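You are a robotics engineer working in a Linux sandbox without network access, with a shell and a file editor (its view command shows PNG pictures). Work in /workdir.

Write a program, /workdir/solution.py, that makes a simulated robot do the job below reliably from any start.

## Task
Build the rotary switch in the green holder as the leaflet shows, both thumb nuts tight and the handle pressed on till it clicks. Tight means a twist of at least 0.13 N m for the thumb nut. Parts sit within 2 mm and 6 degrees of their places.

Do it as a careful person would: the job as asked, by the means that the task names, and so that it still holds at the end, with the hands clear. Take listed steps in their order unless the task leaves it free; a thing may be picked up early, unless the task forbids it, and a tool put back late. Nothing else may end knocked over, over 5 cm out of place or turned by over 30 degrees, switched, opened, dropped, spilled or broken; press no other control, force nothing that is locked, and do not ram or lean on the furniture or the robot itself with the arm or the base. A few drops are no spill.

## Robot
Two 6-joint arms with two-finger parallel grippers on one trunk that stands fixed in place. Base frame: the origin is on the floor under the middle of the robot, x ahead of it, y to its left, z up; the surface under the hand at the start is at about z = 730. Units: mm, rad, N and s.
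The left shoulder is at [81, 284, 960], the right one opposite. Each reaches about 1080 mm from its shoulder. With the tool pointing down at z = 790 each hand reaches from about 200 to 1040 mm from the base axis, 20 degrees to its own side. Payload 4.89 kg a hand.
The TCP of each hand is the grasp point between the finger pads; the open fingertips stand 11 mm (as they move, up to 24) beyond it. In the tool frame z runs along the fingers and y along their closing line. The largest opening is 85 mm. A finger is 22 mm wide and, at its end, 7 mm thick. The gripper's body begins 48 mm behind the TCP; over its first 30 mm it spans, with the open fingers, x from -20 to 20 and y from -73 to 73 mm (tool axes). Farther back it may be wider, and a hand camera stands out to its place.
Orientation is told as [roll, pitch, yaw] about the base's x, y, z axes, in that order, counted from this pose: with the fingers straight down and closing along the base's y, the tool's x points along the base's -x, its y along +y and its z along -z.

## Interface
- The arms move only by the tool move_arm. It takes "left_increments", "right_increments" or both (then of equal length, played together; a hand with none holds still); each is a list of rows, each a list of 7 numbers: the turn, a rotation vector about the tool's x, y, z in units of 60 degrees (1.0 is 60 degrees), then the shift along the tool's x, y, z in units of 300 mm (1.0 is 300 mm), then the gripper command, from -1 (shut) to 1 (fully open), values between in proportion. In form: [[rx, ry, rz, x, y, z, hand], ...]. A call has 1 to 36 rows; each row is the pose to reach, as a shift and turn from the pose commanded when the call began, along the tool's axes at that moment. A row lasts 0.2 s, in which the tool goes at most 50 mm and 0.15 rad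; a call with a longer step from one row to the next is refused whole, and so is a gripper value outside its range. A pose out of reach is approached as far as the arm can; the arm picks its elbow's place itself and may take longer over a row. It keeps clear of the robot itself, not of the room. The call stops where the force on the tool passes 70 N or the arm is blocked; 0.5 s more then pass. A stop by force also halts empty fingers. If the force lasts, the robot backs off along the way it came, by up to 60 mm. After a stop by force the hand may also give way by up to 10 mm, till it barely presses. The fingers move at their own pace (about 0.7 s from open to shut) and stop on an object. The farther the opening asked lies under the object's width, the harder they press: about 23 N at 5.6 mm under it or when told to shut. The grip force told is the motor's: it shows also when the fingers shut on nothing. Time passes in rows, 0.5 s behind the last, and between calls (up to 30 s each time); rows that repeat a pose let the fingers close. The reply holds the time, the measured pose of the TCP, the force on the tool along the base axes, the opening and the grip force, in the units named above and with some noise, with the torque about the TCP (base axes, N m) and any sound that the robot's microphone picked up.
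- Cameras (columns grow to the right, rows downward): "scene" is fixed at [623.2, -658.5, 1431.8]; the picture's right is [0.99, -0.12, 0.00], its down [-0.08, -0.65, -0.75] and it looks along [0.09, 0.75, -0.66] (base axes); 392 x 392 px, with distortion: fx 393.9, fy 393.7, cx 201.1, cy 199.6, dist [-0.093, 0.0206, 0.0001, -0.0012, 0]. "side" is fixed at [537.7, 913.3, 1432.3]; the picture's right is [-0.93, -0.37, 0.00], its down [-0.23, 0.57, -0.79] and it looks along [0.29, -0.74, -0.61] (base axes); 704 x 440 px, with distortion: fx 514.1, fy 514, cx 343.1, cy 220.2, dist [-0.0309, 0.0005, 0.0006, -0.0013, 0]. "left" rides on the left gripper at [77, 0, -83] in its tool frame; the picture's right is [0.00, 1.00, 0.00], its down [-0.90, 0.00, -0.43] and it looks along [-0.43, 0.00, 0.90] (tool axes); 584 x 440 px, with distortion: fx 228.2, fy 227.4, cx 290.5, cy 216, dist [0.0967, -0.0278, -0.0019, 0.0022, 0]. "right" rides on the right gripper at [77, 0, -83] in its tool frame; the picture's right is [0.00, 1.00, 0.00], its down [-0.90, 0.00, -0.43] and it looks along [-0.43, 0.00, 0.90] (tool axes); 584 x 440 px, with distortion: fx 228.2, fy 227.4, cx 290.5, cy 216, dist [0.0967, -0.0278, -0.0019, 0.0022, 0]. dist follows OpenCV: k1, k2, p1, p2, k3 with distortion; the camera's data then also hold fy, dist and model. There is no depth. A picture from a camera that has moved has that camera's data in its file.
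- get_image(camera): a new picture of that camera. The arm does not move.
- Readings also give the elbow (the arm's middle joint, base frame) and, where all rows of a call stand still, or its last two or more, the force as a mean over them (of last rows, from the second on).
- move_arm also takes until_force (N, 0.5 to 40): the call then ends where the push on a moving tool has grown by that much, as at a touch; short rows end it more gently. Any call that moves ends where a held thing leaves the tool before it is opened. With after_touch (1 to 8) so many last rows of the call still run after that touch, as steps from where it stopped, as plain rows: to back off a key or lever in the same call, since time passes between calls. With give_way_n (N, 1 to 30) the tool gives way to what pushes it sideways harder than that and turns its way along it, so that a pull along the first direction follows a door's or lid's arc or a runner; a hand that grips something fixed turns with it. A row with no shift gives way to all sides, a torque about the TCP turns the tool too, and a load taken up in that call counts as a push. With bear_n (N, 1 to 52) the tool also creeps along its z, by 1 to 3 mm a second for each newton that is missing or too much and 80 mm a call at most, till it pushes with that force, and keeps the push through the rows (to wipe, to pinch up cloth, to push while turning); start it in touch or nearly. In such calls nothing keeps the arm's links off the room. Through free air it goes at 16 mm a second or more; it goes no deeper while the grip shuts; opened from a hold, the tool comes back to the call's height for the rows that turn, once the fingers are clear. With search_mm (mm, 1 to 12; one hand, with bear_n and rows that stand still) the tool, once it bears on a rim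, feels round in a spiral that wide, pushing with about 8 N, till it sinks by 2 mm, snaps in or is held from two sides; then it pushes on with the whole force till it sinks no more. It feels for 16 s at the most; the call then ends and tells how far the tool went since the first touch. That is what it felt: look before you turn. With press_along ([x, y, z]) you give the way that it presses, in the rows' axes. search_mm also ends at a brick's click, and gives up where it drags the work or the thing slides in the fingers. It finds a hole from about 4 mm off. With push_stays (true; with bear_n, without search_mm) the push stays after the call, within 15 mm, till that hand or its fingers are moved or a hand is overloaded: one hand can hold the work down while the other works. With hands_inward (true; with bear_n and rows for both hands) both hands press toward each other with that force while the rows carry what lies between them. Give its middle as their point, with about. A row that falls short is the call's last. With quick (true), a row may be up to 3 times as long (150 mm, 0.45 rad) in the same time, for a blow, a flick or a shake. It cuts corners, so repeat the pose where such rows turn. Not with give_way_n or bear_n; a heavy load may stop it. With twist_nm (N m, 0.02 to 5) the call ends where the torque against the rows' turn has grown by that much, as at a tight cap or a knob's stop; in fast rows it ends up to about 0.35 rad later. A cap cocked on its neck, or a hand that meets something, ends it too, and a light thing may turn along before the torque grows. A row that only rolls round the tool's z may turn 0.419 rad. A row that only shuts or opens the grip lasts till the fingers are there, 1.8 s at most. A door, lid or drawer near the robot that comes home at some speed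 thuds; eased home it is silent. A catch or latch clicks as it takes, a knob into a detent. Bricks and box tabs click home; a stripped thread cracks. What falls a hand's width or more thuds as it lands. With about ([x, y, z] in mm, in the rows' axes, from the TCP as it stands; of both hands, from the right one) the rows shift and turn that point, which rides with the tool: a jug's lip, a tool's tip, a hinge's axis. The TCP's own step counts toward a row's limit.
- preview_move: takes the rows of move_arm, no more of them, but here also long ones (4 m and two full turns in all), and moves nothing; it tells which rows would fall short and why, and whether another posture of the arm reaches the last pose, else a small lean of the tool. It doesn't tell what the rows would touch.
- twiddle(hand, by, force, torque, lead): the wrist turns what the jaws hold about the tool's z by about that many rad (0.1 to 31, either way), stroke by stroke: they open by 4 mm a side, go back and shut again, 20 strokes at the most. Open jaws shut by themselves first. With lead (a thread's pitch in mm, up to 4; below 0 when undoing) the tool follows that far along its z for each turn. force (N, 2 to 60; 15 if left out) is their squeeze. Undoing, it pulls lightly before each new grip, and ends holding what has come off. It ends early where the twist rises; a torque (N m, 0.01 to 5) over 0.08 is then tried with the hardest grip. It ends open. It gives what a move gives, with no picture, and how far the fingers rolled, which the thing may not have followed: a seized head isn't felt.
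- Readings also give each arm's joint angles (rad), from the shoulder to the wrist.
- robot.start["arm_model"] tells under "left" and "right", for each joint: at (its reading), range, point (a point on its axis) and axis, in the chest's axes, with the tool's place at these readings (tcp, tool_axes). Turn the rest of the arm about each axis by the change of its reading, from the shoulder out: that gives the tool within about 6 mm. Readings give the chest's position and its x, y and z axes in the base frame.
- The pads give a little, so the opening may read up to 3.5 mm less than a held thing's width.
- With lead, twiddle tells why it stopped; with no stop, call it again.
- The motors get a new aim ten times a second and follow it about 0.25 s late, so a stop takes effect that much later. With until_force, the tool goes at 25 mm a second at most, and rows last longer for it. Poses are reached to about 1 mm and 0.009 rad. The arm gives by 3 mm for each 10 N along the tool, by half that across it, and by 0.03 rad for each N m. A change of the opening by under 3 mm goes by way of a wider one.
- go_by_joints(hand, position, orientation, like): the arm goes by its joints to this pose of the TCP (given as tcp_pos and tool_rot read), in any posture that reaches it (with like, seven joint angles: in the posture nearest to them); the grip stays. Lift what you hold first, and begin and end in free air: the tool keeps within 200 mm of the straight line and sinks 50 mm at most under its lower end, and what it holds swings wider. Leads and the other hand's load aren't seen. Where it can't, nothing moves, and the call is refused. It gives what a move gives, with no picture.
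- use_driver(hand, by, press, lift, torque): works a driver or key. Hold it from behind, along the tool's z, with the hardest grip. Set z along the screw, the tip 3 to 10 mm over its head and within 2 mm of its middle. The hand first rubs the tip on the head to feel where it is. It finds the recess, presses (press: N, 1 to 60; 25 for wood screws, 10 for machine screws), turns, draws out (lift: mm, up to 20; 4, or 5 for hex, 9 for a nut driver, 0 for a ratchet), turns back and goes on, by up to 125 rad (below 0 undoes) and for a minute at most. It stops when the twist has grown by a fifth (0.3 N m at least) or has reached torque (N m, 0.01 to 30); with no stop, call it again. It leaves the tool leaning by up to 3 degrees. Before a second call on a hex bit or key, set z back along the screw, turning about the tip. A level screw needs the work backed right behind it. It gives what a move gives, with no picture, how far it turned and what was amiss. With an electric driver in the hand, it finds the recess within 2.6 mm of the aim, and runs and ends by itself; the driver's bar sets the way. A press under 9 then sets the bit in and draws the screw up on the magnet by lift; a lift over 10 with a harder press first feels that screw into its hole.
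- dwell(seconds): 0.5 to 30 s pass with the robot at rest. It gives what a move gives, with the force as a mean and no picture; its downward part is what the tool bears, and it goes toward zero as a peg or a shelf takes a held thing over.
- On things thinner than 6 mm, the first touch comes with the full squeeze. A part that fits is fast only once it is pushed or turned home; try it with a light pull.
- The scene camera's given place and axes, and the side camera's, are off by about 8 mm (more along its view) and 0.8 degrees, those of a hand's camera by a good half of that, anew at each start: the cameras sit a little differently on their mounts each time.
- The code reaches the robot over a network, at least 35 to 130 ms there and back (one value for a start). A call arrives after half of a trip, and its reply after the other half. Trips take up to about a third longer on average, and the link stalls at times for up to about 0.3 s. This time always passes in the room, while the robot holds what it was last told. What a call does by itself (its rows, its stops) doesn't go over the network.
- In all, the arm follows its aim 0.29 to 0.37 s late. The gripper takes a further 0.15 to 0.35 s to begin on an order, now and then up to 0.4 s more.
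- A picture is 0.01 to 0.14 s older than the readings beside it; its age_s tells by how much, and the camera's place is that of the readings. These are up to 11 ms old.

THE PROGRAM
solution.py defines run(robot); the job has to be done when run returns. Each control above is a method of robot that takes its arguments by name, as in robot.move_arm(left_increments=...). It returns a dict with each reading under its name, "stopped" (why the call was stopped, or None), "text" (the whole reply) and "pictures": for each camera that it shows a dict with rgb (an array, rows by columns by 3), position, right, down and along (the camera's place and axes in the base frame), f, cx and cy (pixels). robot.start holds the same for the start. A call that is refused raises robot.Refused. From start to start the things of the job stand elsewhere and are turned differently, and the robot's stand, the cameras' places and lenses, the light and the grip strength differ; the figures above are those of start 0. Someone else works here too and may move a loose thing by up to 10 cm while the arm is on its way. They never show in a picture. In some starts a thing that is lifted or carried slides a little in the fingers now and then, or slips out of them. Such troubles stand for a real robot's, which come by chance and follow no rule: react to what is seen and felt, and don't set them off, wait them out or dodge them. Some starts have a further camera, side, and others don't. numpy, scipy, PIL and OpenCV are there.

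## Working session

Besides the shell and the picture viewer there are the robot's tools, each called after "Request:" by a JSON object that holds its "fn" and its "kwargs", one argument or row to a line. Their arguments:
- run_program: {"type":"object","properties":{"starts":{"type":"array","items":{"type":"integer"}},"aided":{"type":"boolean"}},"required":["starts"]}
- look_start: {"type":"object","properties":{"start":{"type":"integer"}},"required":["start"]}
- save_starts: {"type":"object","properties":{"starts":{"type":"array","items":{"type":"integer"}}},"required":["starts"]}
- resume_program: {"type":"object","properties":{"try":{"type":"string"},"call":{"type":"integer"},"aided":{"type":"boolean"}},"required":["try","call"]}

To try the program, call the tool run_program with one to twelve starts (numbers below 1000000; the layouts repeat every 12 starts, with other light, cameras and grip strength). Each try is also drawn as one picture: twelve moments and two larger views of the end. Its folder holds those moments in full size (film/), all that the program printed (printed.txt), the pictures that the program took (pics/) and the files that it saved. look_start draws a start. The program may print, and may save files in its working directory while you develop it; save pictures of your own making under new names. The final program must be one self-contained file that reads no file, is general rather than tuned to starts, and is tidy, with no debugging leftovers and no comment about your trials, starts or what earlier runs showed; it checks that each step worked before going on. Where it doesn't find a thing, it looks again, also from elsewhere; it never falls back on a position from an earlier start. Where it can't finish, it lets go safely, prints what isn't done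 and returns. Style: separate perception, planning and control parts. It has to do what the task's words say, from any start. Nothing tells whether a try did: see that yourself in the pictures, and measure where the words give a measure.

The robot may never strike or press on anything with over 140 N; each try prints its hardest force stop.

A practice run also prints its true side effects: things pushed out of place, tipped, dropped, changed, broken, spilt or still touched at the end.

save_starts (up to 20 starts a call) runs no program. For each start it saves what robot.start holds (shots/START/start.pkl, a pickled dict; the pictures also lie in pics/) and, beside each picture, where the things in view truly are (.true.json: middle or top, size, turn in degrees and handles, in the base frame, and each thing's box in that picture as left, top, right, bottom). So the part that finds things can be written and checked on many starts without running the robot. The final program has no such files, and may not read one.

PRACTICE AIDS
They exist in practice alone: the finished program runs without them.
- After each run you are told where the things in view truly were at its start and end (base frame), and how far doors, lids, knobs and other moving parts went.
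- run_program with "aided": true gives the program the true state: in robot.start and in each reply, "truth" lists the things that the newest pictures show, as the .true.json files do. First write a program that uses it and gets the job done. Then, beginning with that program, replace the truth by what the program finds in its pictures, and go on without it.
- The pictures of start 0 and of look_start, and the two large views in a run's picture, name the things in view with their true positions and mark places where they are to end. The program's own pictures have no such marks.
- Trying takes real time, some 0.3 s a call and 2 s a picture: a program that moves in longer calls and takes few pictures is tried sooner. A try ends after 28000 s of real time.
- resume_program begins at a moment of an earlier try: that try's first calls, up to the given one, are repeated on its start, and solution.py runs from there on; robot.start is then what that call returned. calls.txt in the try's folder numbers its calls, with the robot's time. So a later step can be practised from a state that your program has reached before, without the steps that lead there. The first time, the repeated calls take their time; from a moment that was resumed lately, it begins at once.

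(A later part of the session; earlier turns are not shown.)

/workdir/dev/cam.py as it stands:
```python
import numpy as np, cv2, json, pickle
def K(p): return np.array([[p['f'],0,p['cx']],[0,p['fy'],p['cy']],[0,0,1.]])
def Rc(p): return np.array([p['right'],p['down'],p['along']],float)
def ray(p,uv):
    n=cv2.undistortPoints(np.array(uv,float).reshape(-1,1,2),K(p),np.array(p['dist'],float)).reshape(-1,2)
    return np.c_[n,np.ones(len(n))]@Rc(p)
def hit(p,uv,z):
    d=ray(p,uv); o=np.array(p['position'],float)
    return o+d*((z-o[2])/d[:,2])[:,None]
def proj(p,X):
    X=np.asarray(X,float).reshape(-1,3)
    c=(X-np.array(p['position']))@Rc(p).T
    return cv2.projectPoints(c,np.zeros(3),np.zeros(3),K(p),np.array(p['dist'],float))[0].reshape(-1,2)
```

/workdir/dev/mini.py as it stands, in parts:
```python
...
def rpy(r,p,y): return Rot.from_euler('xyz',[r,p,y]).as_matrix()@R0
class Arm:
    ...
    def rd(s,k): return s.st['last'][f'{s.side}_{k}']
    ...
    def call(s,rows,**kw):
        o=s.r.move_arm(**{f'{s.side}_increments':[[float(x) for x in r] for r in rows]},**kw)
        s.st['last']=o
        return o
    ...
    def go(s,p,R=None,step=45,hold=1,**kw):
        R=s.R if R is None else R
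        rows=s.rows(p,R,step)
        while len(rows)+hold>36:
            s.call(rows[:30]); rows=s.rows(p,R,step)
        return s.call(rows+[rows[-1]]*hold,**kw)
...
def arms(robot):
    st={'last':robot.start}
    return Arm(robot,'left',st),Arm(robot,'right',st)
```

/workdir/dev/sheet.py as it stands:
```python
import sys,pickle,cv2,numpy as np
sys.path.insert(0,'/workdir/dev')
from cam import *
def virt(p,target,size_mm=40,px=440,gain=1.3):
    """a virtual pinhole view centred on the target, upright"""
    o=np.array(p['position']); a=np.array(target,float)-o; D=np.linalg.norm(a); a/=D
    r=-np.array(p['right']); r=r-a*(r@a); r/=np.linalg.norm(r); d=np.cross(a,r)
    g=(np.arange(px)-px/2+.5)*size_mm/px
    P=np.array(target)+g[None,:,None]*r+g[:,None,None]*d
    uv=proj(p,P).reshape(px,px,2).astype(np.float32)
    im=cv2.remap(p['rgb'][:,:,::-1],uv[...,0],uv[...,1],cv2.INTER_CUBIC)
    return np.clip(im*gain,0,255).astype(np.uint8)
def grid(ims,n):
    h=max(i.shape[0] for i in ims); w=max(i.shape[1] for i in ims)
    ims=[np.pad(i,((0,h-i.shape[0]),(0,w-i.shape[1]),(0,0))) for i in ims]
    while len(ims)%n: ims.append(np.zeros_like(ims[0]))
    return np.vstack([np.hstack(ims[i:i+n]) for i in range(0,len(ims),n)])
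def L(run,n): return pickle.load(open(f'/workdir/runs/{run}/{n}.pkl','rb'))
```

View /workdir/tmp/a.png

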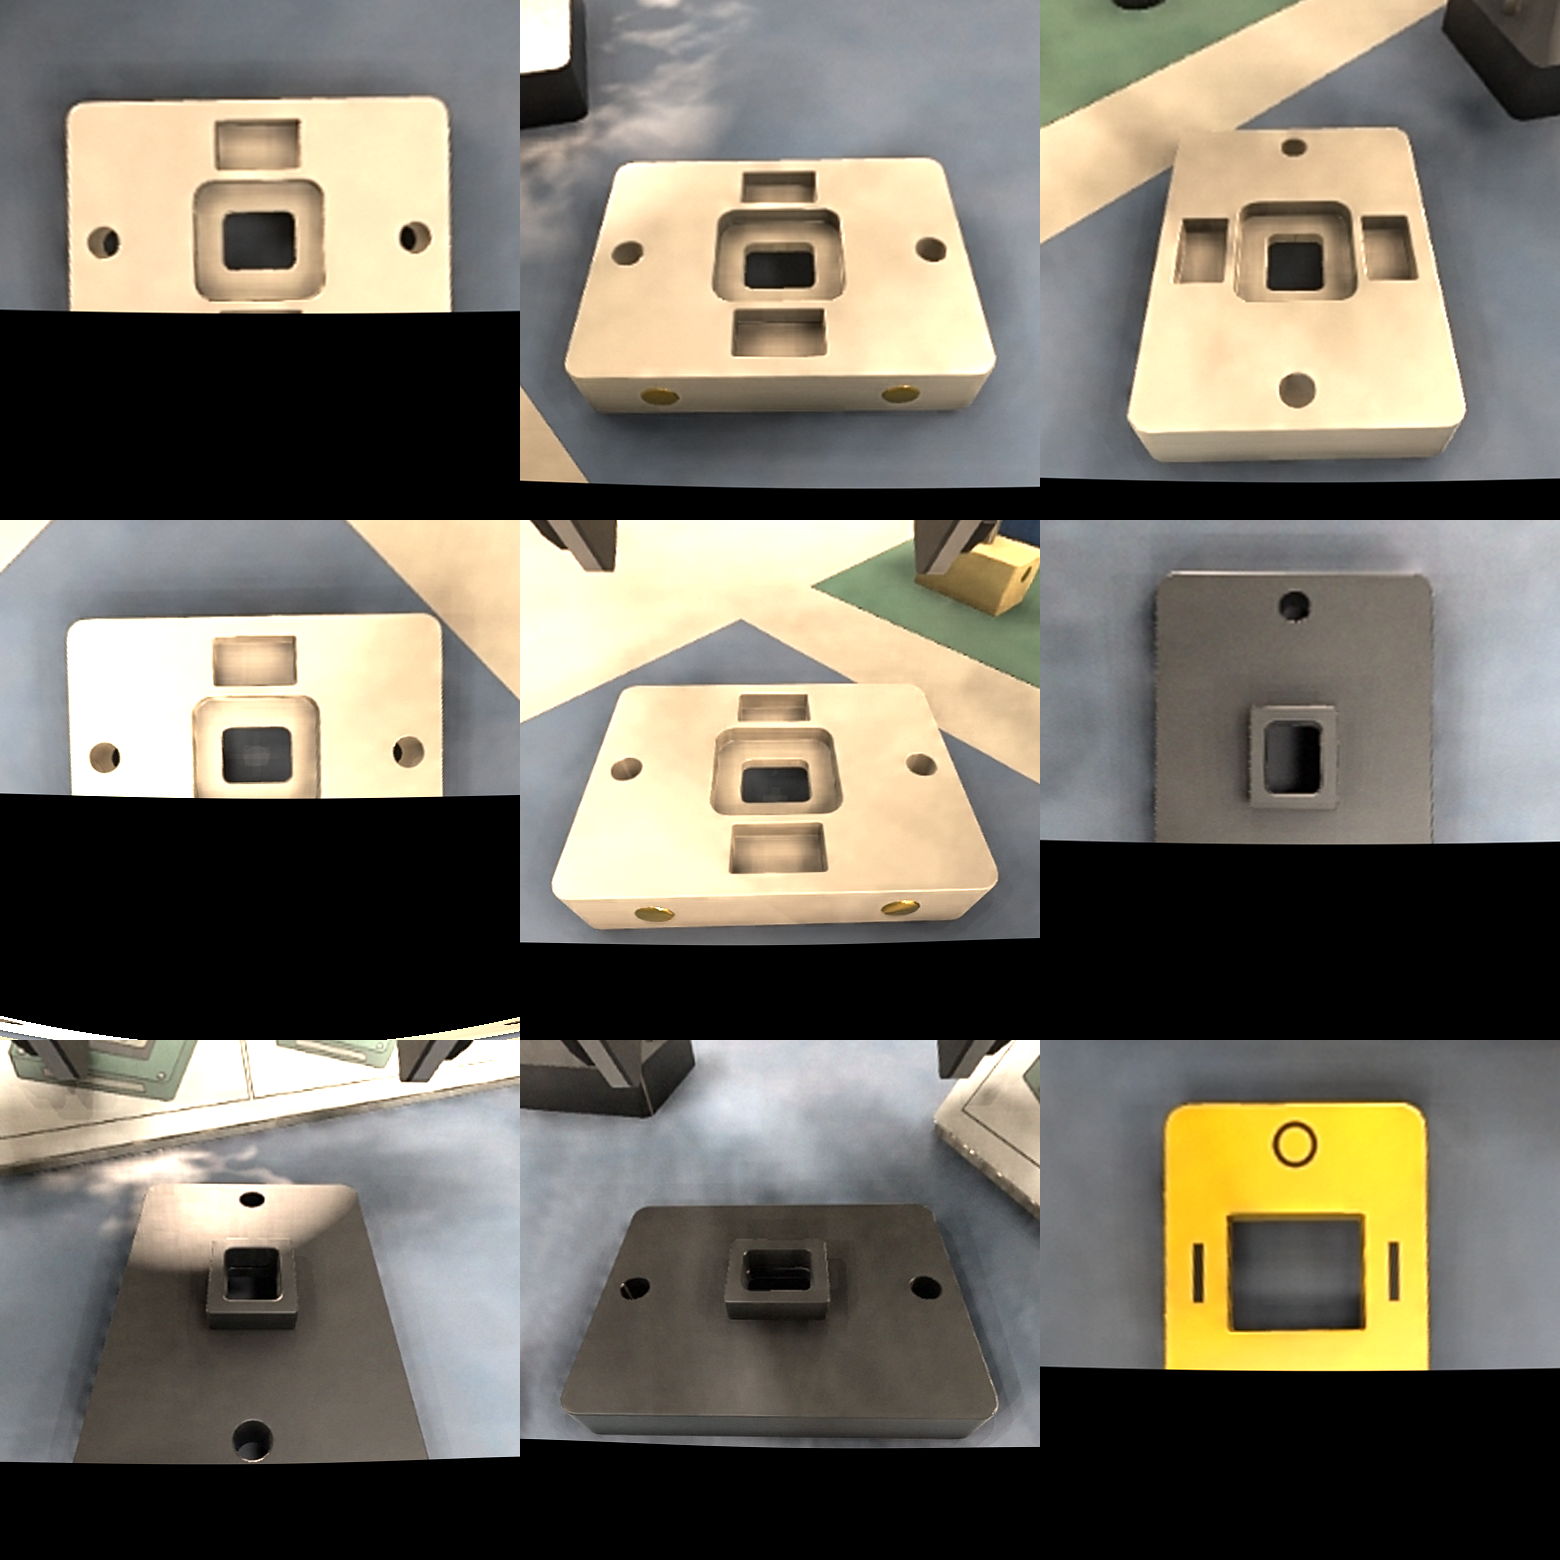

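View /workdir/tmp/b.png

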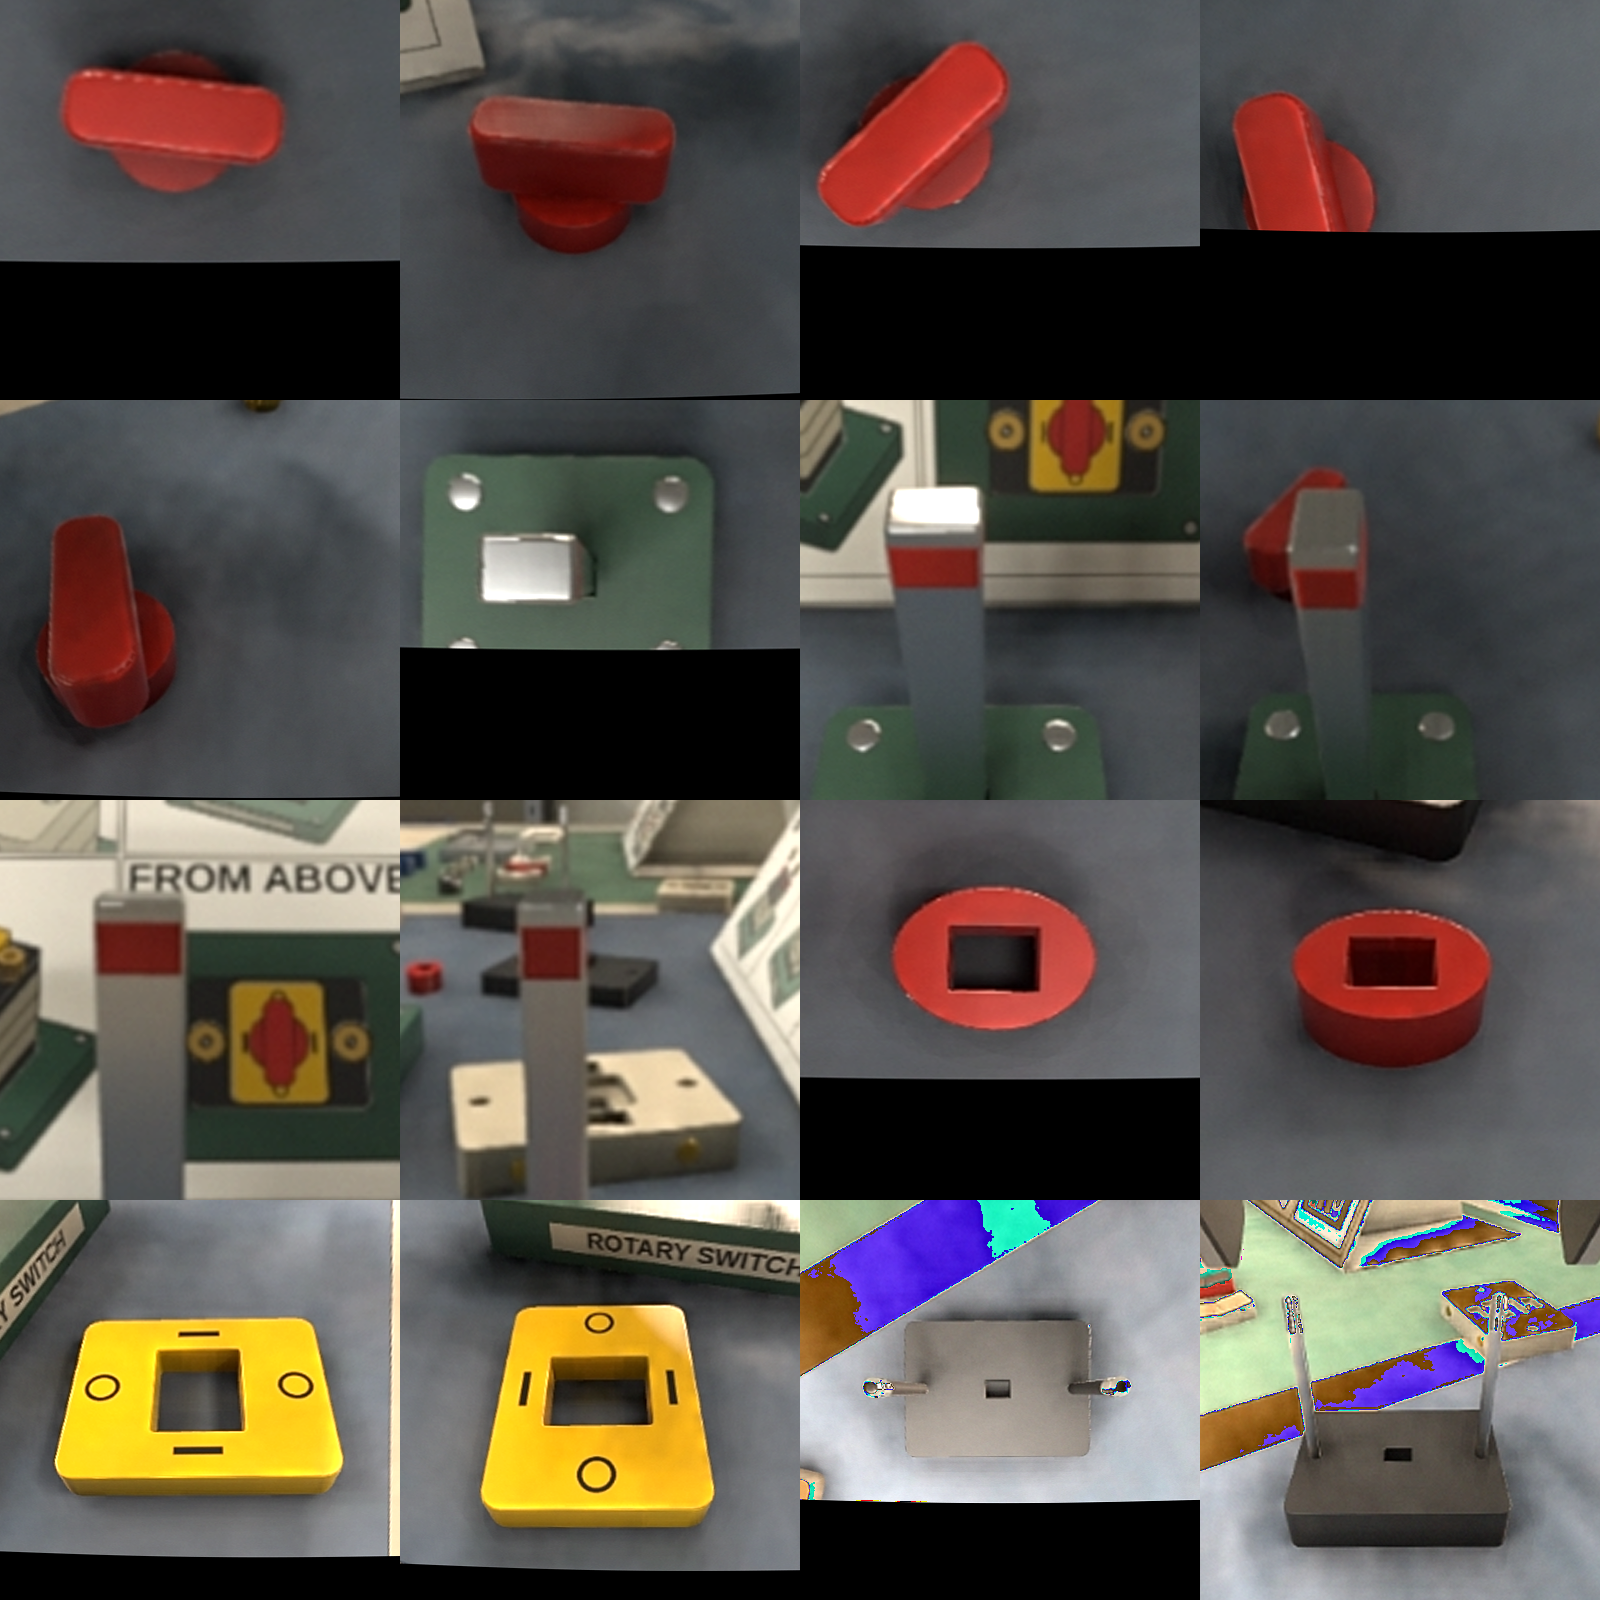

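```bash
cd /workdir; python3 -c "
import sys; sys.path.insert(0,'dev')
from sheet import *
r='005_start2'
ims=[L(r,n)['rgb'][::-1,::-1,::-1] for n in ('holder_0','holder_1','holder_3','holder_4','rear_3','rear_4')]
cv2.imwrite('tmp/a.png',grid(ims,3))
ims=[virt(L(r,f'grip_{i}'),(600,150,1030),300,560,1.8) for i in range(6)]
cv2.imwrite('tmp/b.png',grid(ims,3))
"

```

```text
(no output)
```

View /workdir/tmp/a.png

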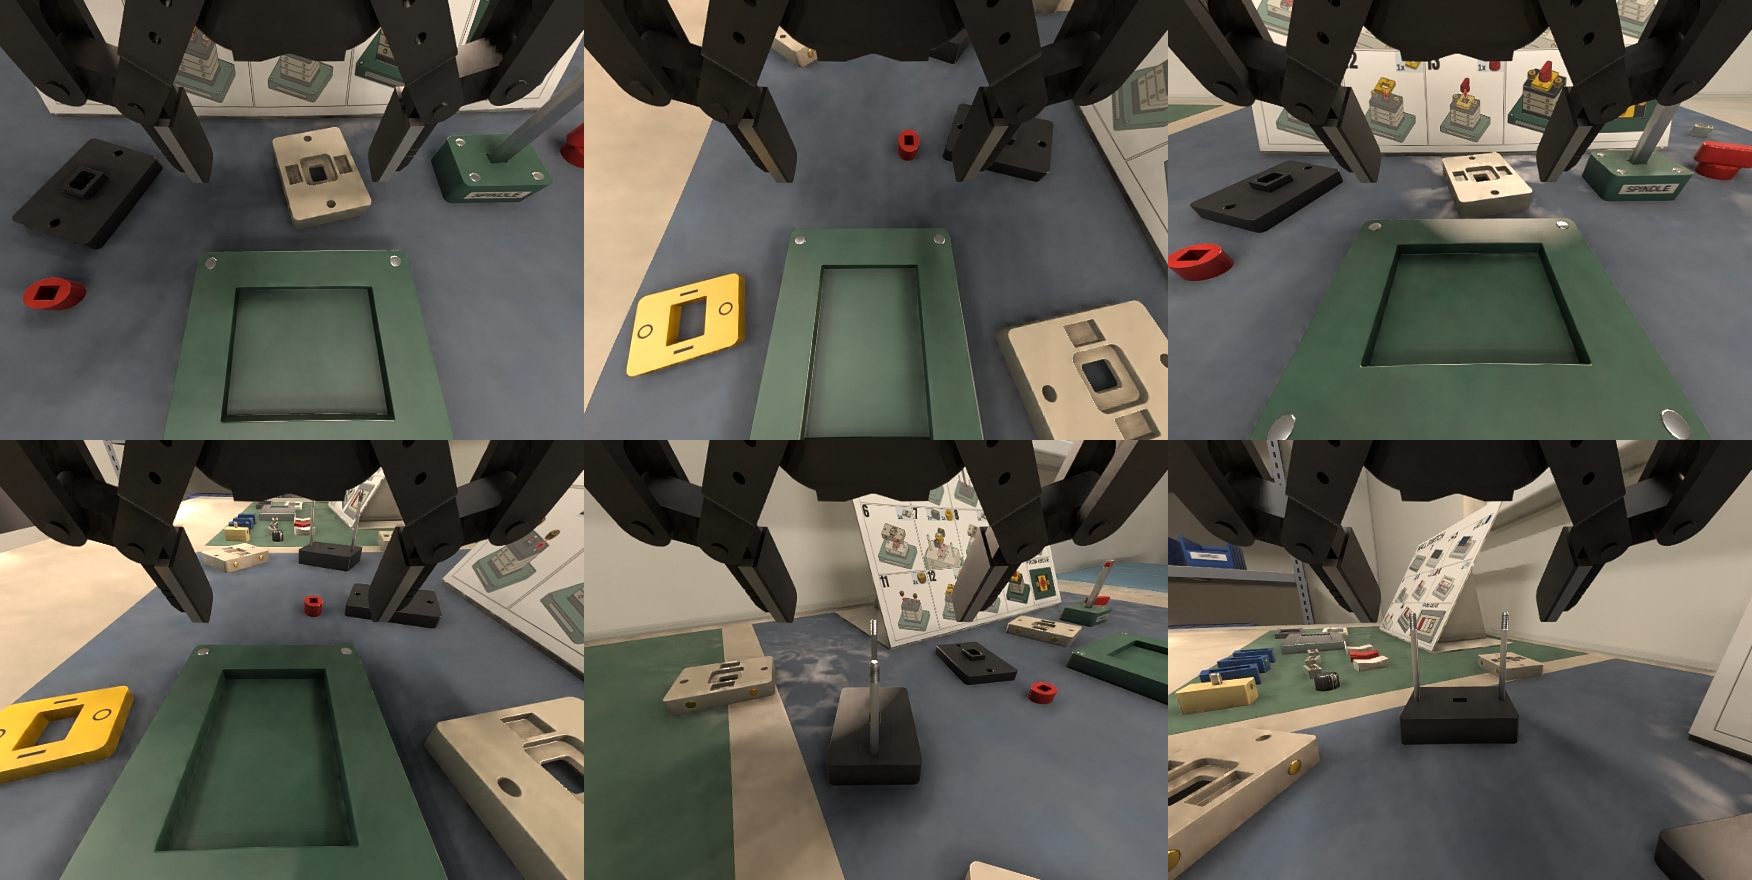

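View /workdir/tmp/b.png

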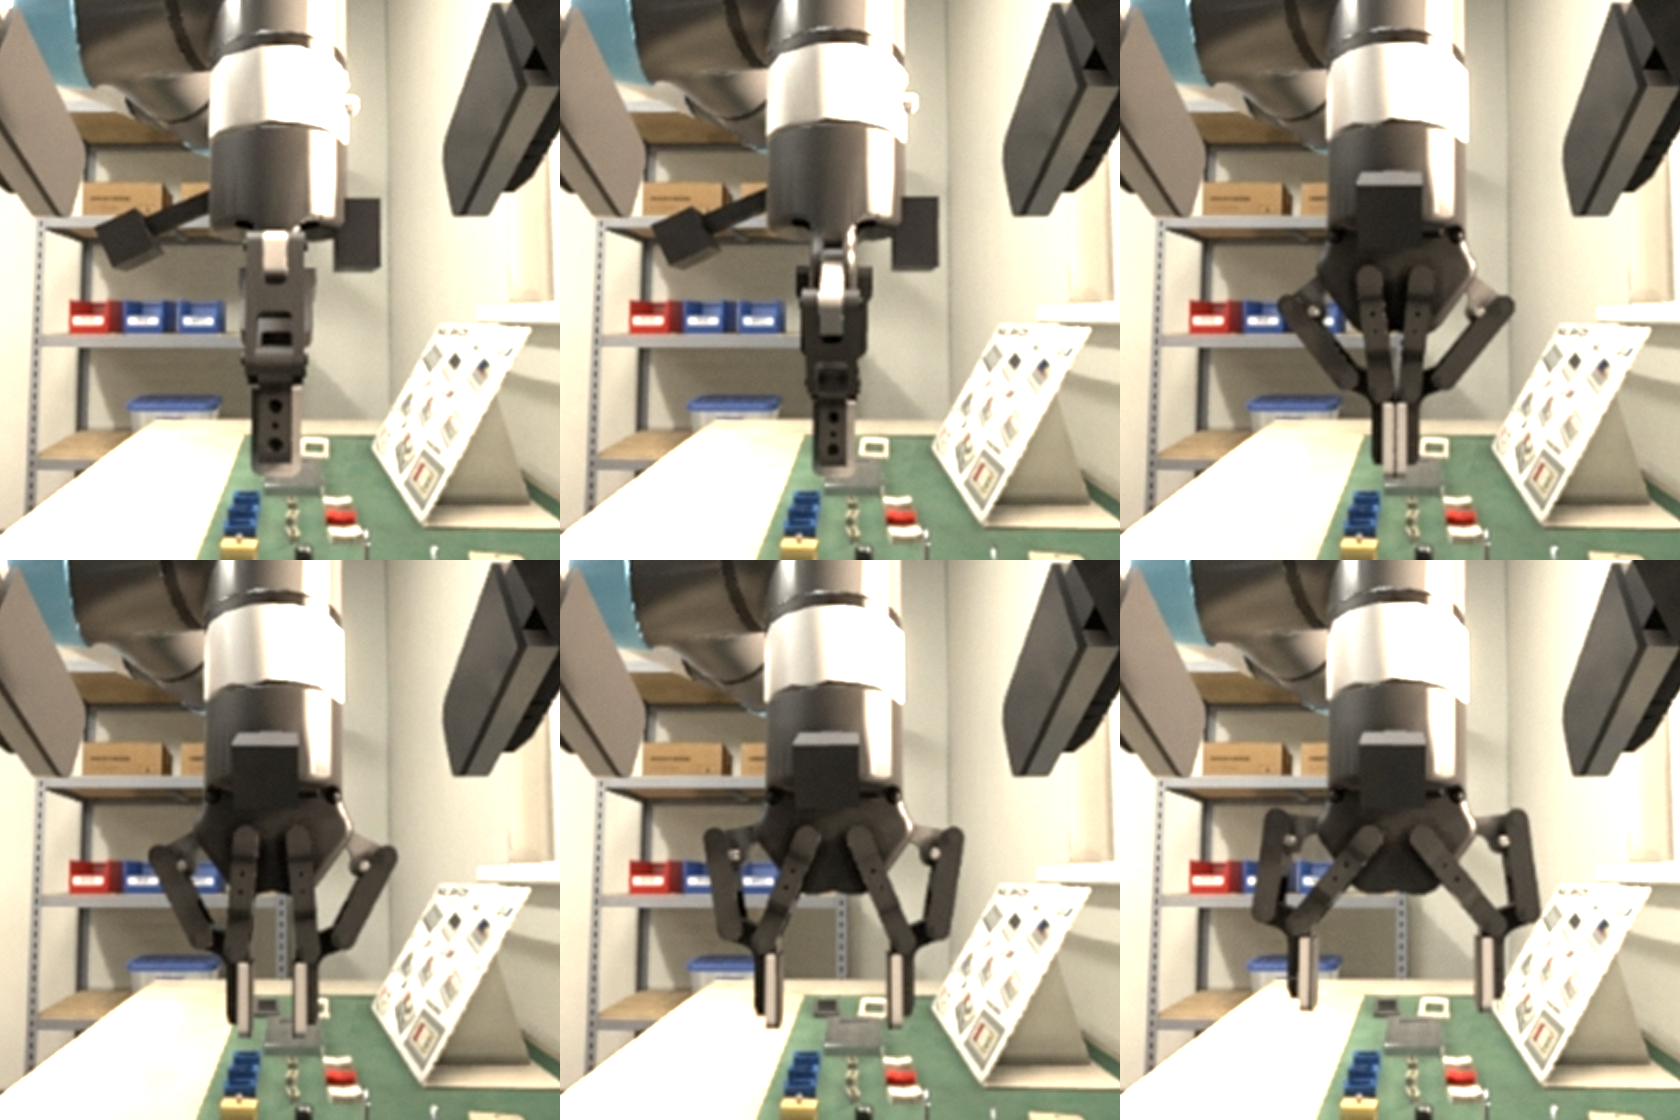

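```bash
cd /workdir; cat > dev/e3.py <<'EOF'
def run(robot):
    L,A=arms(robot)
    L.go([500,450,1050])
    T=np.array([450,-50,790.]); R=rpy(0,0,0)
    def rep(tag,o):
        print(tag,'t',o['time'],np.round(A.p-T,1),A.rd('tool_rot'),A.rd('wrist_force'),A.rd('torque'),A.rd('finger_gap'),o['stopped'])
    A.g=-0.6
    rep('go',A.go(T,R))
    for i in range(3):
        o=robot.dwell(seconds=0.5); A.st['last']=o; rep('dwell',o)
    print(o['text'])
    for i in range(4): rep('zero',A.call([[0]*6+[A.g]]))
    for i in range(6): rep('x+0.3',A.call([[0,0,0,-0.3/300,0,0,A.g]]))
    for i in range(6): rep('x-0.3',A.call([[0,0,0,0.3/300,0,0,A.g]]))
    for i in range(6): rep('corr',A.go(T,R,hold=0))
    for i in range(4): rep('z-3',A.call([[0,0,0,0,0,3/300,A.g]]))
    for i in range(4): rep('z+3',A.call([[0,0,0,0,0,-3/300,A.g]]))
    for i in range(3): 
        rep('z-10',A.call([[0,0,0,0,0,10/300,A.g]]))
        rep('z+10',A.call([[0,0,0,0,0,-10/300,A.g]]))
    for i in range(3): 
        rep('z+40',A.call([[0,0,0,0,0,-40/300,A.g]]))
        rep('z-40',A.call([[0,0,0,0,0,40/300,A.g]]))
    for i in range(3): rep('yaw',A.call([[0,0,0.01/1.047,0,0,0,A.g]]))
    for i in range(3): rep('corr',A.go(T,R,hold=0))
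    for step,uf in ((5,3),(1,3),(0.5,1.5),(1,8)):
        A.go([450,-50,765],R); rep('above',A.go([450,-50,765],R))
        o=A.go([450,-50,748],R,step=step,hold=0,until_force=uf); rep(f'touch {step} {uf}',o)
        print([l for l in o['text'].split('\n') if not l.startswith(('left','right_','chest'))])
        o=robot.dwell(seconds=0.5); A.st['last']=o; rep('dwell',o)
        rep('zero',A.call([[0]*6+[A.g]]*3))
        rep('z+1',A.call([[0,0,0,0,0,-1/300,A.g]]*3))
        rep('z+1',A.call([[0,0,0,0,0,-1/300,A.g]]*3))
    A.go([450,-50,758],R)
    o=A.call([[0]*6+[A.g]]*10,bear_n=5); rep('bear',o); print(o['text'])
    o=robot.dwell(seconds=0.5); A.st['last']=o; rep('dwell',o)
    A.go(T,R)
EOF
cat dev/mini.py dev/e3.py > solution.py
```

```text
(no output)
```

Request:
{"fn": "run_program", "kwargs": {
  "starts": [2]
}}

```text
start 2: the program ran to its end; ended at 102 s after 85 calls; force stops 0; side effects: none; picture: runs/006_start2/film.png
truly, at the start (base frame, mm): rear plate middle [706.0, 354.0, 771.0], turned 150.0 degrees; flat spindle middle [755.0, -80.0, 778.0], turned -90.0 degrees; contact deck middle [573.0, 352.0, 737.0], turned 46.0 degrees; red cam middle [670.0, 199.0, 735.0], turned 89.0 degrees; contact bridge middle [563.0, -116.0, 735.0], turned -67.0 degrees; contact bridge middle [349.0, -163.0, 735.0], turned -50.0 degrees; contact deck middle [755.0, 41.0, 737.0], turned 13.0 degrees; yellow cam middle [583.0, -354.0, 735.0], turned 126.0 degrees; contact bridge middle [866.0, -223.0, 735.0], turned 52.0 degrees; contact bridge middle [595.0, -100.0, 735.0], turned 151.0 degrees; contact deck middle [831.0, 441.0, 737.0], turned 80.0 degrees; blue cam middle [537.0, -190.0, 735.0], turned 43.0 degrees; contact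 bridge middle [384.0, -251.0, 735.0], turned 59.0 degrees; contact bridge middle [537.0, -35.0, 735.0], turned -147.0 degrees; front plate middle [743.0, 202.0, 738.0], turned 161.0 degrees; marking plate middle [540.0, 67.0, 734.0], turned -75.0 degrees
truly, at the end (base frame, mm): rear plate middle [706.0, 354.0, 771.0], turned 150.0 degrees; flat spindle middle [755.0, -80.0, 778.0], turned -90.0 degrees; contact deck middle [573.0, 352.0, 737.0], turned 46.0 degrees; red cam middle [670.0, 199.0, 735.0], turned 89.0 degrees; contact bridge middle [563.0, -116.0, 735.0], turned -67.0 degrees; contact bridge middle [349.0, -163.0, 735.0], turned -50.0 degrees; contact deck middle [755.0, 41.0, 737.0], turned 13.0 degrees; yellow cam middle [583.0, -354.0, 735.0], turned 126.0 degrees; contact bridge middle [866.0, -223.0, 735.0], turned 52.0 degrees; contact bridge middle [595.0, -100.0, 735.0], turned 151.0 degrees; contact deck middle [831.0, 441.0, 737.0], turned 80.0 degrees; blue cam middle [537.0, -190.0, 735.0], turned 43.0 degrees; contact bridge middle [384.0, -251.0, 735.0], turned 59.0 degrees; contact bridge middle [537.0, -35.0, 735.0], turned -147.0 degrees; front plate middle [743.0, 202.0, 738.0], turned 161.0 degrees; marking plate middle [540.0, 67.0, 734.0], turned -75.0 degrees
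he commanded pose now lies on the row's line, as far along as the tool got"]
dwell t 80.5 [  1.1  -0.5 -35.6] [0.003, -0.007, 0.0] [-0.4, -1.0, -0.1] [0.0, 0.01, 0.03] 16.9 None
zero t 81.8 [  1.1  -0.5 -35.6] [0.003, -0.007, 0.0] [0.0, -0.5, 0.5] [0.0, 0.02, -0.04] 16.9 None
z+1 t 83.1 [  0.8  -0.7 -34.5] [0.003, -0.007, 0.0] [-0.1, 0.0, -0.8] [0.01, -0.02, -0.02] 16.9 None
z+1 t 84.4 [  0.8  -0.4 -33.7] [0.003, -0.007, 0.0] [0.1, -0.7, -0.6] [-0.02, -0.03, 0.04] 16.9 None
above t 86.7 [ -1.    0.7 -24.7] [0.0, 0.002, 0.0] [0.1, -0.8, 0.0] [-0.02, 0.0, -0.02] 16.9 None
touch 1 8 t 90.7 [  1.4   0.8 -35.8] [0.0, 0.002, 0.0] [-0.1, 0.7, 0.9] [0.0, -0.01, 0.01] 16.9 stopped in row 17 (right hand): the force on the tool changed by as much as was asked; the commanded pose now lies on the row's line, as far along as the tool got
['time: 90.7', "right joints allow a turn about the tool's z of: [2.443, -3.491]", "stopped in row 17 (right hand): the force on the tool changed by as much as was asked; the commanded pose now lies on the row's line, as far along as the tool got"]
dwell t 91.8 [  1.4   0.8 -35.8] [0.0, 0.002, 0.0] [0.4, 0.1, 0.1] [-0.02, 0.0, 0.04] 16.9 None
zero t 93.1 [  1.4   0.8 -35.8] [0.0, 0.002, 0.0] [0.9, 1.3, 0.6] [-0.01, 0.01, 0.02] 16.9 None
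z+1 t 94.4 [  1.4   0.8 -35.8] [0.0, 0.002, 0.0] [0.7, 0.0, -0.4] [-0.05, 0.01, -0.01] 16.9 None
z+1 t 95.7 [  1.3   0.7 -34.8] [0.0, 0.002, 0.0] [-0.2, -0.2, 0.2] [-0.01, -0.03, -0.04] 16.9 None
bear t 99.5 [ -0.3  -0.3 -35.8] [0.0, 0.0, 0.0] [-1.1, -1.1, 5.0] [-0.03, 0.07, 0.0] 16.9 None
time: 99.5
left_tcp_pos: [501.2, 448.8, 1050.9]
left_tool_rot: [0.0, 0.0, 0.0]
left_wrist_force: [0.2, -0.5, 0.3]
left_mean force: [-0.02, -0.02, -0.12]
left_torque: [-0.03, 0.03, 0.0]
left_finger_gap: 85.0
left_finger_force: 0.0
left_joint angles: [-0.374, -0.143, 0.0, 1.939, 1.796, 1.571, -0.374]
left_elbow: [2.8, 392.6, 1379.7]
right_tcp_pos: [449.7, -50.3, 754.2]
right_tool_rot: [0.0, 0.0, 0.0]
right_wrist_force: [-1.1, -1.1, 5.0]
right_mean force: [-0.85, -0.82, 3.86]
right_torque: [-0.03, 0.07, 0.0]
right_finger_gap: 16.9
right_finger_force: 0.1
right_joint angles: [0.506, 0.522, 0.0, 2.059, 2.581, 1.571, 0.506]
right_elbow: [243.9, -309.2, 1327.6]
right joints allow a turn about the tool's z of: [2.443, -3.491]
chest position: [-0.1, -0.0, 960.0]
chest axes: [[1.0, 0.0, 0.0001], [0.0, 1.0, 0.0], [-0.0001, 0.0, 1.0]]
dwell t 100.5 [ -0.3  -0.3 -35.8] [0.0, 0.0, 0.0] [-0.8, -1.8, 5.6] [-0.02, 0.04, 0.0] 16.9 None
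```

```bash
cd /workdir; cat runs/006*/printed.txt | grep -v '^left\|^chest'
```

```text
go t 5.2 [-0.2  0.4  0. ] [-0.002, 0.0, -0.002] [-0.2, 0.0, 0.0] [0.03, 0.03, -0.02] 16.9 None
dwell t 6.2 [ 0.1 -0.1  0.1] [0.0, 0.002, -0.002] [0.4, 0.6, 0.0] [-0.01, -0.04, -0.02] 16.9 None
dwell t 7.3 [ 0.1 -0.1  0.1] [0.0, 0.002, -0.002] [0.5, -0.3, -0.5] [0.0, 0.0, -0.01] 16.9 None
dwell t 8.4 [ 0.1 -0.1  0.1] [0.0, 0.002, -0.002] [-0.6, -0.2, 0.4] [0.01, 0.02, -0.03] 16.9 None
time: 8.4
right_tcp_pos: [450.1, -50.1, 790.1]
right_tool_rot: [0.0, 0.002, -0.002]
right_wrist_force: [-0.6, -0.2, 0.4]
right_mean force: [0.01, 0.06, 0.08]
right_torque: [0.01, 0.02, -0.03]
right_finger_gap: 16.9
right_finger_force: 0.1
right_joint angles: [0.506, 0.445, 0.0, 2.044, 2.487, 1.571, 0.508]
right_elbow: [217.4, -327.2, 1347.5]
zero t 9.4 [ 0.1 -0.1  0.1] [0.0, 0.002, -0.002] [-0.1, -0.2, 0.7] [-0.01, -0.03, 0.02] 16.9 None
zero t 10.3 [ 0.1 -0.1  0.1] [0.0, 0.002, -0.002] [-0.2, -0.3, -0.8] [0.0, 0.0, 0.0] 16.9 None
zero t 11.2 [ 0.1 -0.1  0.1] [0.0, 0.002, -0.002] [0.3, -0.3, -0.1] [0.01, 0.0, 0.0] 16.9 None
zero t 12.1 [ 0.1 -0.1  0.1] [0.0, 0.002, -0.002] [0.3, 0.5, 0.1] [0.0, -0.02, -0.03] 16.9 None
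x+0.3 t 13.0 [ 0.1 -0.1  0.1] [0.0, 0.002, -0.002] [-0.2, 0.1, 0.1] [-0.04, 0.01, -0.01] 16.9 None
x+0.3 t 13.9 [ 0.1 -0.1  0.1] [0.0, 0.002, -0.002] [0.5, 0.5, 0.2] [0.06, 0.02, 0.02] 16.9 None
x+0.3 t 14.8 [ 1.1  0.4 -0.1] [0.0, 0.002, -0.002] [-0.7, 0.4, 0.3] [0.0, 0.01, -0.02] 16.9 None
x+0.3 t 15.7 [ 0.8 -0.9 -0.1] [0.0, 0.0, -0.002] [0.5, 0.2, 0.5] [0.03, -0.01, -0.02] 16.9 None
x+0.3 t 16.8 [ 0.8 -0.9  1.1] [0.0, 0.002, -0.002] [1.0, -0.1, 0.3] [0.02, 0.02, -0.03] 16.9 None
x+0.3 t 17.7 [ 1.5 -0.4  1.1] [0.0, 0.002, -0.002] [0.5, 0.3, 0.2] [0.04, 0.0, 0.02] 16.9 None
x-0.3 t 18.6 [ 1.7 -0.4  0. ] [0.0, 0.002, -0.002] [-0.4, 0.8, -0.3] [-0.02, -0.01, -0.01] 16.9 None
x-0.3 t 19.5 [ 1.6 -0.4 -0.1] [0.0, 0.002, -0.002] [0.0, -0.1, 0.7] [-0.01, -0.01, 0.03] 16.9 None
x-0.3 t 20.4 [ 0.8 -1.   0.1] [0.0, 0.0, -0.002] [0.1, 0.8, -0.2] [-0.02, -0.01, 0.01] 16.9 None
x-0.3 t 21.4 [ 0.8 -1.   0.1] [0.0, 0.002, -0.002] [0.2, -0.9, 0.5] [0.0, 0.02, 0.01] 16.9 None
x-0.3 t 22.3 [ 0.1 -0.1 -0.6] [0.0, 0.0, -0.002] [-0.4, 1.0, 0.7] [0.02, 0.04, 0.01] 16.9 None
x-0.3 t 23.2 [ 0.1 -0.3 -0.5] [0.0, 0.002, -0.002] [-0.2, 0.8, -0.4] [-0.01, -0.02, 0.01] 16.9 None
corr t 24.1 [-1.   0.3 -0.6] [0.0, 0.0, -0.002] [0.0, 0.4, -0.2] [0.0, -0.01, 0.01] 16.9 None
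corr t 25.0 [-0.5 -0.8  0.2] [0.0, 0.002, -0.002] [0.5, 0.6, -0.5] [-0.01, -0.02, 0.01] 16.9 None
corr t 25.9 [1.4 0.4 0.3] [0.0, 0.002, 0.007] [0.7, 0.8, 0.1] [-0.01, 0.01, 0.01] 16.9 None
corr t 26.8 [-0.9  0.   1.5] [0.003, -0.007, -0.002] [0.1, 0.0, 0.0] [0.0, -0.04, -0.03] 16.9 None
corr t 27.8 [ 0.1  0.4 -0.8] [0.0, 0.002, -0.002] [-0.1, 0.0, 0.7] [0.01, 0.03, -0.01] 16.9 None
corr t 28.6 [-0.1  0.7  0.5] [0.0, 0.002, -0.002] [-0.5, -0.6, -0.7] [-0.02, 0.01, 0.03] 16.9 None
z-3 t 29.5 [ 1.8  0.1 -2.6] [0.0, 0.0, -0.002] [0.0, -0.4, -0.8] [-0.02, 0.01, 0.0] 16.9 None
z-3 t 30.4 [ 1.7  0.3 -5.7] [0.0, 0.002, -0.002] [0.7, 0.1, 0.0] [0.0, 0.0, -0.01] 16.9 None
z-3 t 31.3 [ 1.7  0.2 -8.9] [0.0, 0.002, -0.002] [0.4, 0.1, -0.2] [0.0, 0.02, 0.0] 16.9 None
z-3 t 32.2 [  1.5   0.3 -12.1] [0.0, 0.002, -0.002] [0.0, -0.1, 0.0] [-0.01, -0.05, 0.0] 16.9 None
z+3 t 33.1 [ 1.5  0.6 -9. ] [0.0, 0.0, -0.002] [0.0, -0.1, 0.6] [-0.01, -0.01, 0.0] 16.9 None
z+3 t 34.0 [ 1.7  0.5 -5.8] [0.0, 0.0, -0.002] [0.9, 0.0, -0.4] [0.0, 0.01, 0.0] 16.9 None
z+3 t 35.0 [ 0.8 -0.1 -3.7] [0.0, 0.0, -0.002] [-0.3, -0.4, -0.1] [0.0, -0.02, 0.0] 16.9 None
z+3 t 35.8 [ 0.8  0.  -0.9] [0.0, 0.002, -0.002] [0.0, 1.0, -0.1] [-0.02, -0.01, -0.01] 16.9 None
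z-10 t 36.7 [  0.9   0.  -10.5] [0.0, 0.002, -0.002] [0.1, -0.9, -0.1] [0.0, 0.0, 0.01] 16.9 None
z+10 t 37.6 [ 0.2  0.8 -1.2] [0.0, 0.0, -0.002] [0.6, -0.3, 0.1] [-0.02, -0.03, 0.01] 16.9 None
z-10 t 38.5 [  0.2   0.7 -11.3] [0.0, 0.002, -0.002] [-0.7, 0.4, -0.1] [0.01, 0.02, -0.01] 16.9 None
z+10 t 39.4 [ 0.9  1.2 -0.9] [0.0, 0.0, -0.002] [-0.2, 0.3, 0.7] [0.03, -0.03, 0.0] 16.9 None
z-10 t 40.3 [  0.4  -0.1 -10.2] [0.0, 0.002, -0.002] [0.0, 1.2, -0.4] [0.02, -0.02, -0.01] 16.9 None
z+10 t 41.2 [ 0.8 -0.1 -0.7] [0.0, 0.0, -0.002] [-0.1, 0.5, 0.2] [0.05, -0.01, 0.02] 16.9 None
z+40 t 42.1 [ 0.6 -0.1 39.2] [0.0, 0.0, -0.002] [-0.4, -0.5, 0.2] [0.02, 0.02, -0.02] 16.9 None
z-40 t 43.0 [-0.9 -0.9 -0.5] [-0.002, 0.002, -0.002] [0.4, -1.1, 0.5] [-0.03, 0.03, -0.03] 16.9 None
z+40 t 43.9 [ 2.7 -0.2 38.5] [0.0, 0.0, -0.002] [0.4, -0.4, -0.4] [0.01, -0.01, -0.01] 16.9 None
z-40 t 44.8 [ 2.  -0.2 -1.5] [-0.002, 0.002, -0.002] [0.2, -0.1, 0.1] [0.01, 0.02, 0.01] 16.9 None
z+40 t 45.8 [ 3.5 -2.  40. ] [0.0, 0.0, -0.002] [-0.3, 0.9, -0.2] [-0.01, -0.02, 0.01] 16.9 None
z-40 t 46.7 [-0.1 -1.3  0.1] [-0.002, 0.002, -0.002] [0.1, 0.2, 0.0] [0.0, -0.02, 0.01] 16.9 None
yaw t 47.6 [ 0.2 -1.6 -0.3] [0.0, 0.002, -0.01] [-0.2, -0.4, 0.3] [0.01, -0.02, 0.01] 16.9 None
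yaw t 48.5 [ 0.9 -0.1 -0.2] [0.0, 0.002, -0.018] [0.4, -0.1, 0.8] [0.03, -0.01, -0.02] 16.9 None
yaw t 49.4 [ 1.   0.  -0.2] [0.0, 0.002, -0.028] [0.4, 0.5, -0.1] [0.01, 0.01, 0.0] 16.9 None
corr t 50.3 [-0.7 -0.1 -0.1] [0.0, 0.002, 0.0] [-0.7, 0.0, -0.9] [0.0, -0.02, 0.01] 16.9 None
corr t 51.4 [0.2 0.7 0.7] [0.0, 0.002, 0.0] [-0.2, 1.3, -0.3] [-0.02, -0.02, 0.02] 16.9 None
corr t 52.3 [ 0.  -0.6 -0.1] [-0.003, -0.011, 0.0] [0.0, -0.6, 0.2] [0.01, -0.03, -0.02] 16.9 None
above t 54.5 [  0.2   1.1 -25.6] [0.0, 0.002, 0.0] [-0.2, 0.2, 0.7] [-0.01, 0.0, -0.03] 16.9 None
touch 5 3 t 56.1 [  0.   -0.1 -35.7] [0.0, 0.002, 0.0] [0.1, 0.2, 1.0] [0.02, -0.04, -0.06] 16.9 stopped in row 4 (right hand): the force on the tool changed by as much as was asked; the commanded pose now lies on the row's line, as far along as the tool got
['time: 56.1', "right joints allow a turn about the tool's z of: [2.443, -3.491]", "stopped in row 4 (right hand): the force on the tool changed by as much as was asked; the commanded pose now lies on the row's line, as far along as the tool got"]
dwell t 57.2 [  0.8   0.3 -35.8] [0.0, 0.002, 0.0] [0.5, -0.4, 0.2] [0.0, -0.01, -0.04] 16.9 None
zero t 58.5 [  0.8   0.3 -35.8] [0.0, 0.002, 0.0] [-0.4, 0.1, 0.1] [-0.01, -0.01, -0.01] 16.9 None
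z+1 t 59.8 [  0.4   1.2 -34.6] [0.0, 0.0, 0.0] [-0.6, 0.6, -0.4] [-0.02, -0.03, 0.0] 16.9 None
z+1 t 61.1 [  0.1   1.1 -33.6] [0.0, 0.0, 0.0] [0.9, 0.2, 0.6] [0.01, 0.0, 0.01] 16.9 None
above t 63.3 [ -0.3  -0.2 -24.3] [0.0, 0.002, 0.0] [0.2, 0.2, -0.1] [0.03, -0.02, 0.0] 16.9 None
touch 1 3 t 66.8 [ -0.3  -0.1 -35.8] [0.0, 0.002, 0.0] [-0.4, 0.2, -0.4] [0.04, 0.01, 0.02] 16.9 stopped in row 15 (right hand): the force on the tool changed by as much as was asked; the commanded pose now lies on the row's line, as far along as the tool got
['time: 66.8', "right joints allow a turn about the tool's z of: [2.443, -3.491]", "stopped in row 15 (right hand): the force on the tool changed by as much as was asked; the commanded pose now lies on the row's line, as far along as the tool got"]
dwell t 67.9 [ -0.3  -0.1 -35.8] [0.0, 0.002, 0.0] [-0.6, -0.2, 0.0] [-0.03, -0.01, 0.03] 16.9 None
zero t 69.2 [ -0.3  -0.1 -35.8] [0.0, 0.002, 0.0] [0.1, 0.2, 0.5] [0.01, 0.02, 0.01] 16.9 None
z+1 t 70.5 [ -0.3  -0.1 -35.8] [0.0, 0.002, 0.0] [0.1, -0.3, 0.8] [-0.01, -0.01, 0.01] 16.9 None
z+1 t 71.8 [  0.4   0.3 -34.7] [0.0, 0.002, 0.0] [-0.3, 0.9, 0.6] [0.01, 0.01, -0.02] 16.9 None
above t 74.0 [ -0.4  -0.1 -25.5] [0.0, 0.002, 0.0] [0.5, 0.1, -0.1] [-0.03, 0.0, 0.02] 16.9 None
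touch 0.5 1.5 t 79.4 [  1.1  -0.5 -35.6] [0.003, -0.005, 0.0] [0.2, 0.9, -0.4] [-0.04, -0.03, -0.01] 16.9 stopped in row 24 (right hand): the force on the tool changed by as much as was asked; the commanded pose now lies on the row's line, as far along as the tool got
['time: 79.4', "right joints allow a turn about the tool's z of: [2.443, -3.491]", "stopped in row 24 (right hand): the force on the tool changed by as much as was asked; the commanded pose now lies on the row's line, as far along as the tool got"]
dwell t 80.5 [  1.1  -0.5 -35.6] [0.003, -0.007, 0.0] [-0.4, -1.0, -0.1] [0.0, 0.01, 0.03] 16.9 None
zero t 81.8 [  1.1  -0.5 -35.6] [0.003, -0.007, 0.0] [0.0, -0.5, 0.5] [0.0, 0.02, -0.04] 16.9 None
z+1 t 83.1 [  0.8  -0.7 -34.5] [0.003, -0.007, 0.0] [-0.1, 0.0, -0.8] [0.01, -0.02, -0.02] 16.9 None
z+1 t 84.4 [  0.8  -0.4 -33.7] [0.003, -0.007, 0.0] [0.1, -0.7, -0.6] [-0.02, -0.03, 0.04] 16.9 None
above t 86.7 [ -1.    0.7 -24.7] [0.0, 0.002, 0.0] [0.1, -0.8, 0.0] [-0.02, 0.0, -0.02] 16.9 None
touch 1 8 t 90.7 [  1.4   0.8 -35.8] [0.0, 0.002, 0.0] [-0.1, 0.7, 0.9] [0.0, -0.01, 0.01] 16.9 stopped in row 17 (right hand): the force on the tool changed by as much as was asked; the commanded pose now lies on the row's line, as far along as the tool got
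['time: 90.7', "right joints allow a turn about the tool's z of: [2.443, -3.491]", "stopped in row 17 (right hand): the force on the tool changed by as much as was asked; the commanded pose now lies on the row's line, as far along as the tool got"]
dwell t 91.8 [  1.4   0.8 -35.8] [0.0, 0.002, 0.0] [0.4, 0.1, 0.1] [-0.02, 0.0, 0.04] 16.9 None
zero t 93.1 [  1.4   0.8 -35.8] [0.0, 0.002, 0.0] [0.9, 1.3, 0.6] [-0.01, 0.01, 0.02] 16.9 None
z+1 t 94.4 [  1.4   0.8 -35.8] [0.0, 0.002, 0.0] [0.7, 0.0, -0.4] [-0.05, 0.01, -0.01] 16.9 None
z+1 t 95.7 [  1.3   0.7 -34.8] [0.0, 0.002, 0.0] [-0.2, -0.2, 0.2] [-0.01, -0.03, -0.04] 16.9 None
bear t 99.5 [ -0.3  -0.3 -35.8] [0.0, 0.0, 0.0] [-1.1, -1.1, 5.0] [-0.03, 0.07, 0.0] 16.9 None
time: 99.5
right_tcp_pos: [449.7, -50.3, 754.2]
right_tool_rot: [0.0, 0.0, 0.0]
right_wrist_force: [-1.1, -1.1, 5.0]
right_mean force: [-0.85, -0.82, 3.86]
right_torque: [-0.03, 0.07, 0.0]
right_finger_gap: 16.9
right_finger_force: 0.1
right_joint angles: [0.506, 0.522, 0.0, 2.059, 2.581, 1.571, 0.506]
right_elbow: [243.9, -309.2, 1327.6]
right joints allow a turn about the tool's z of: [2.443, -3.491]
dwell t 100.5 [ -0.3  -0.3 -35.8] [0.0, 0.0, 0.0] [-0.8, -1.8, 5.6] [-0.02, 0.04, 0.0] 16.9 None
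```

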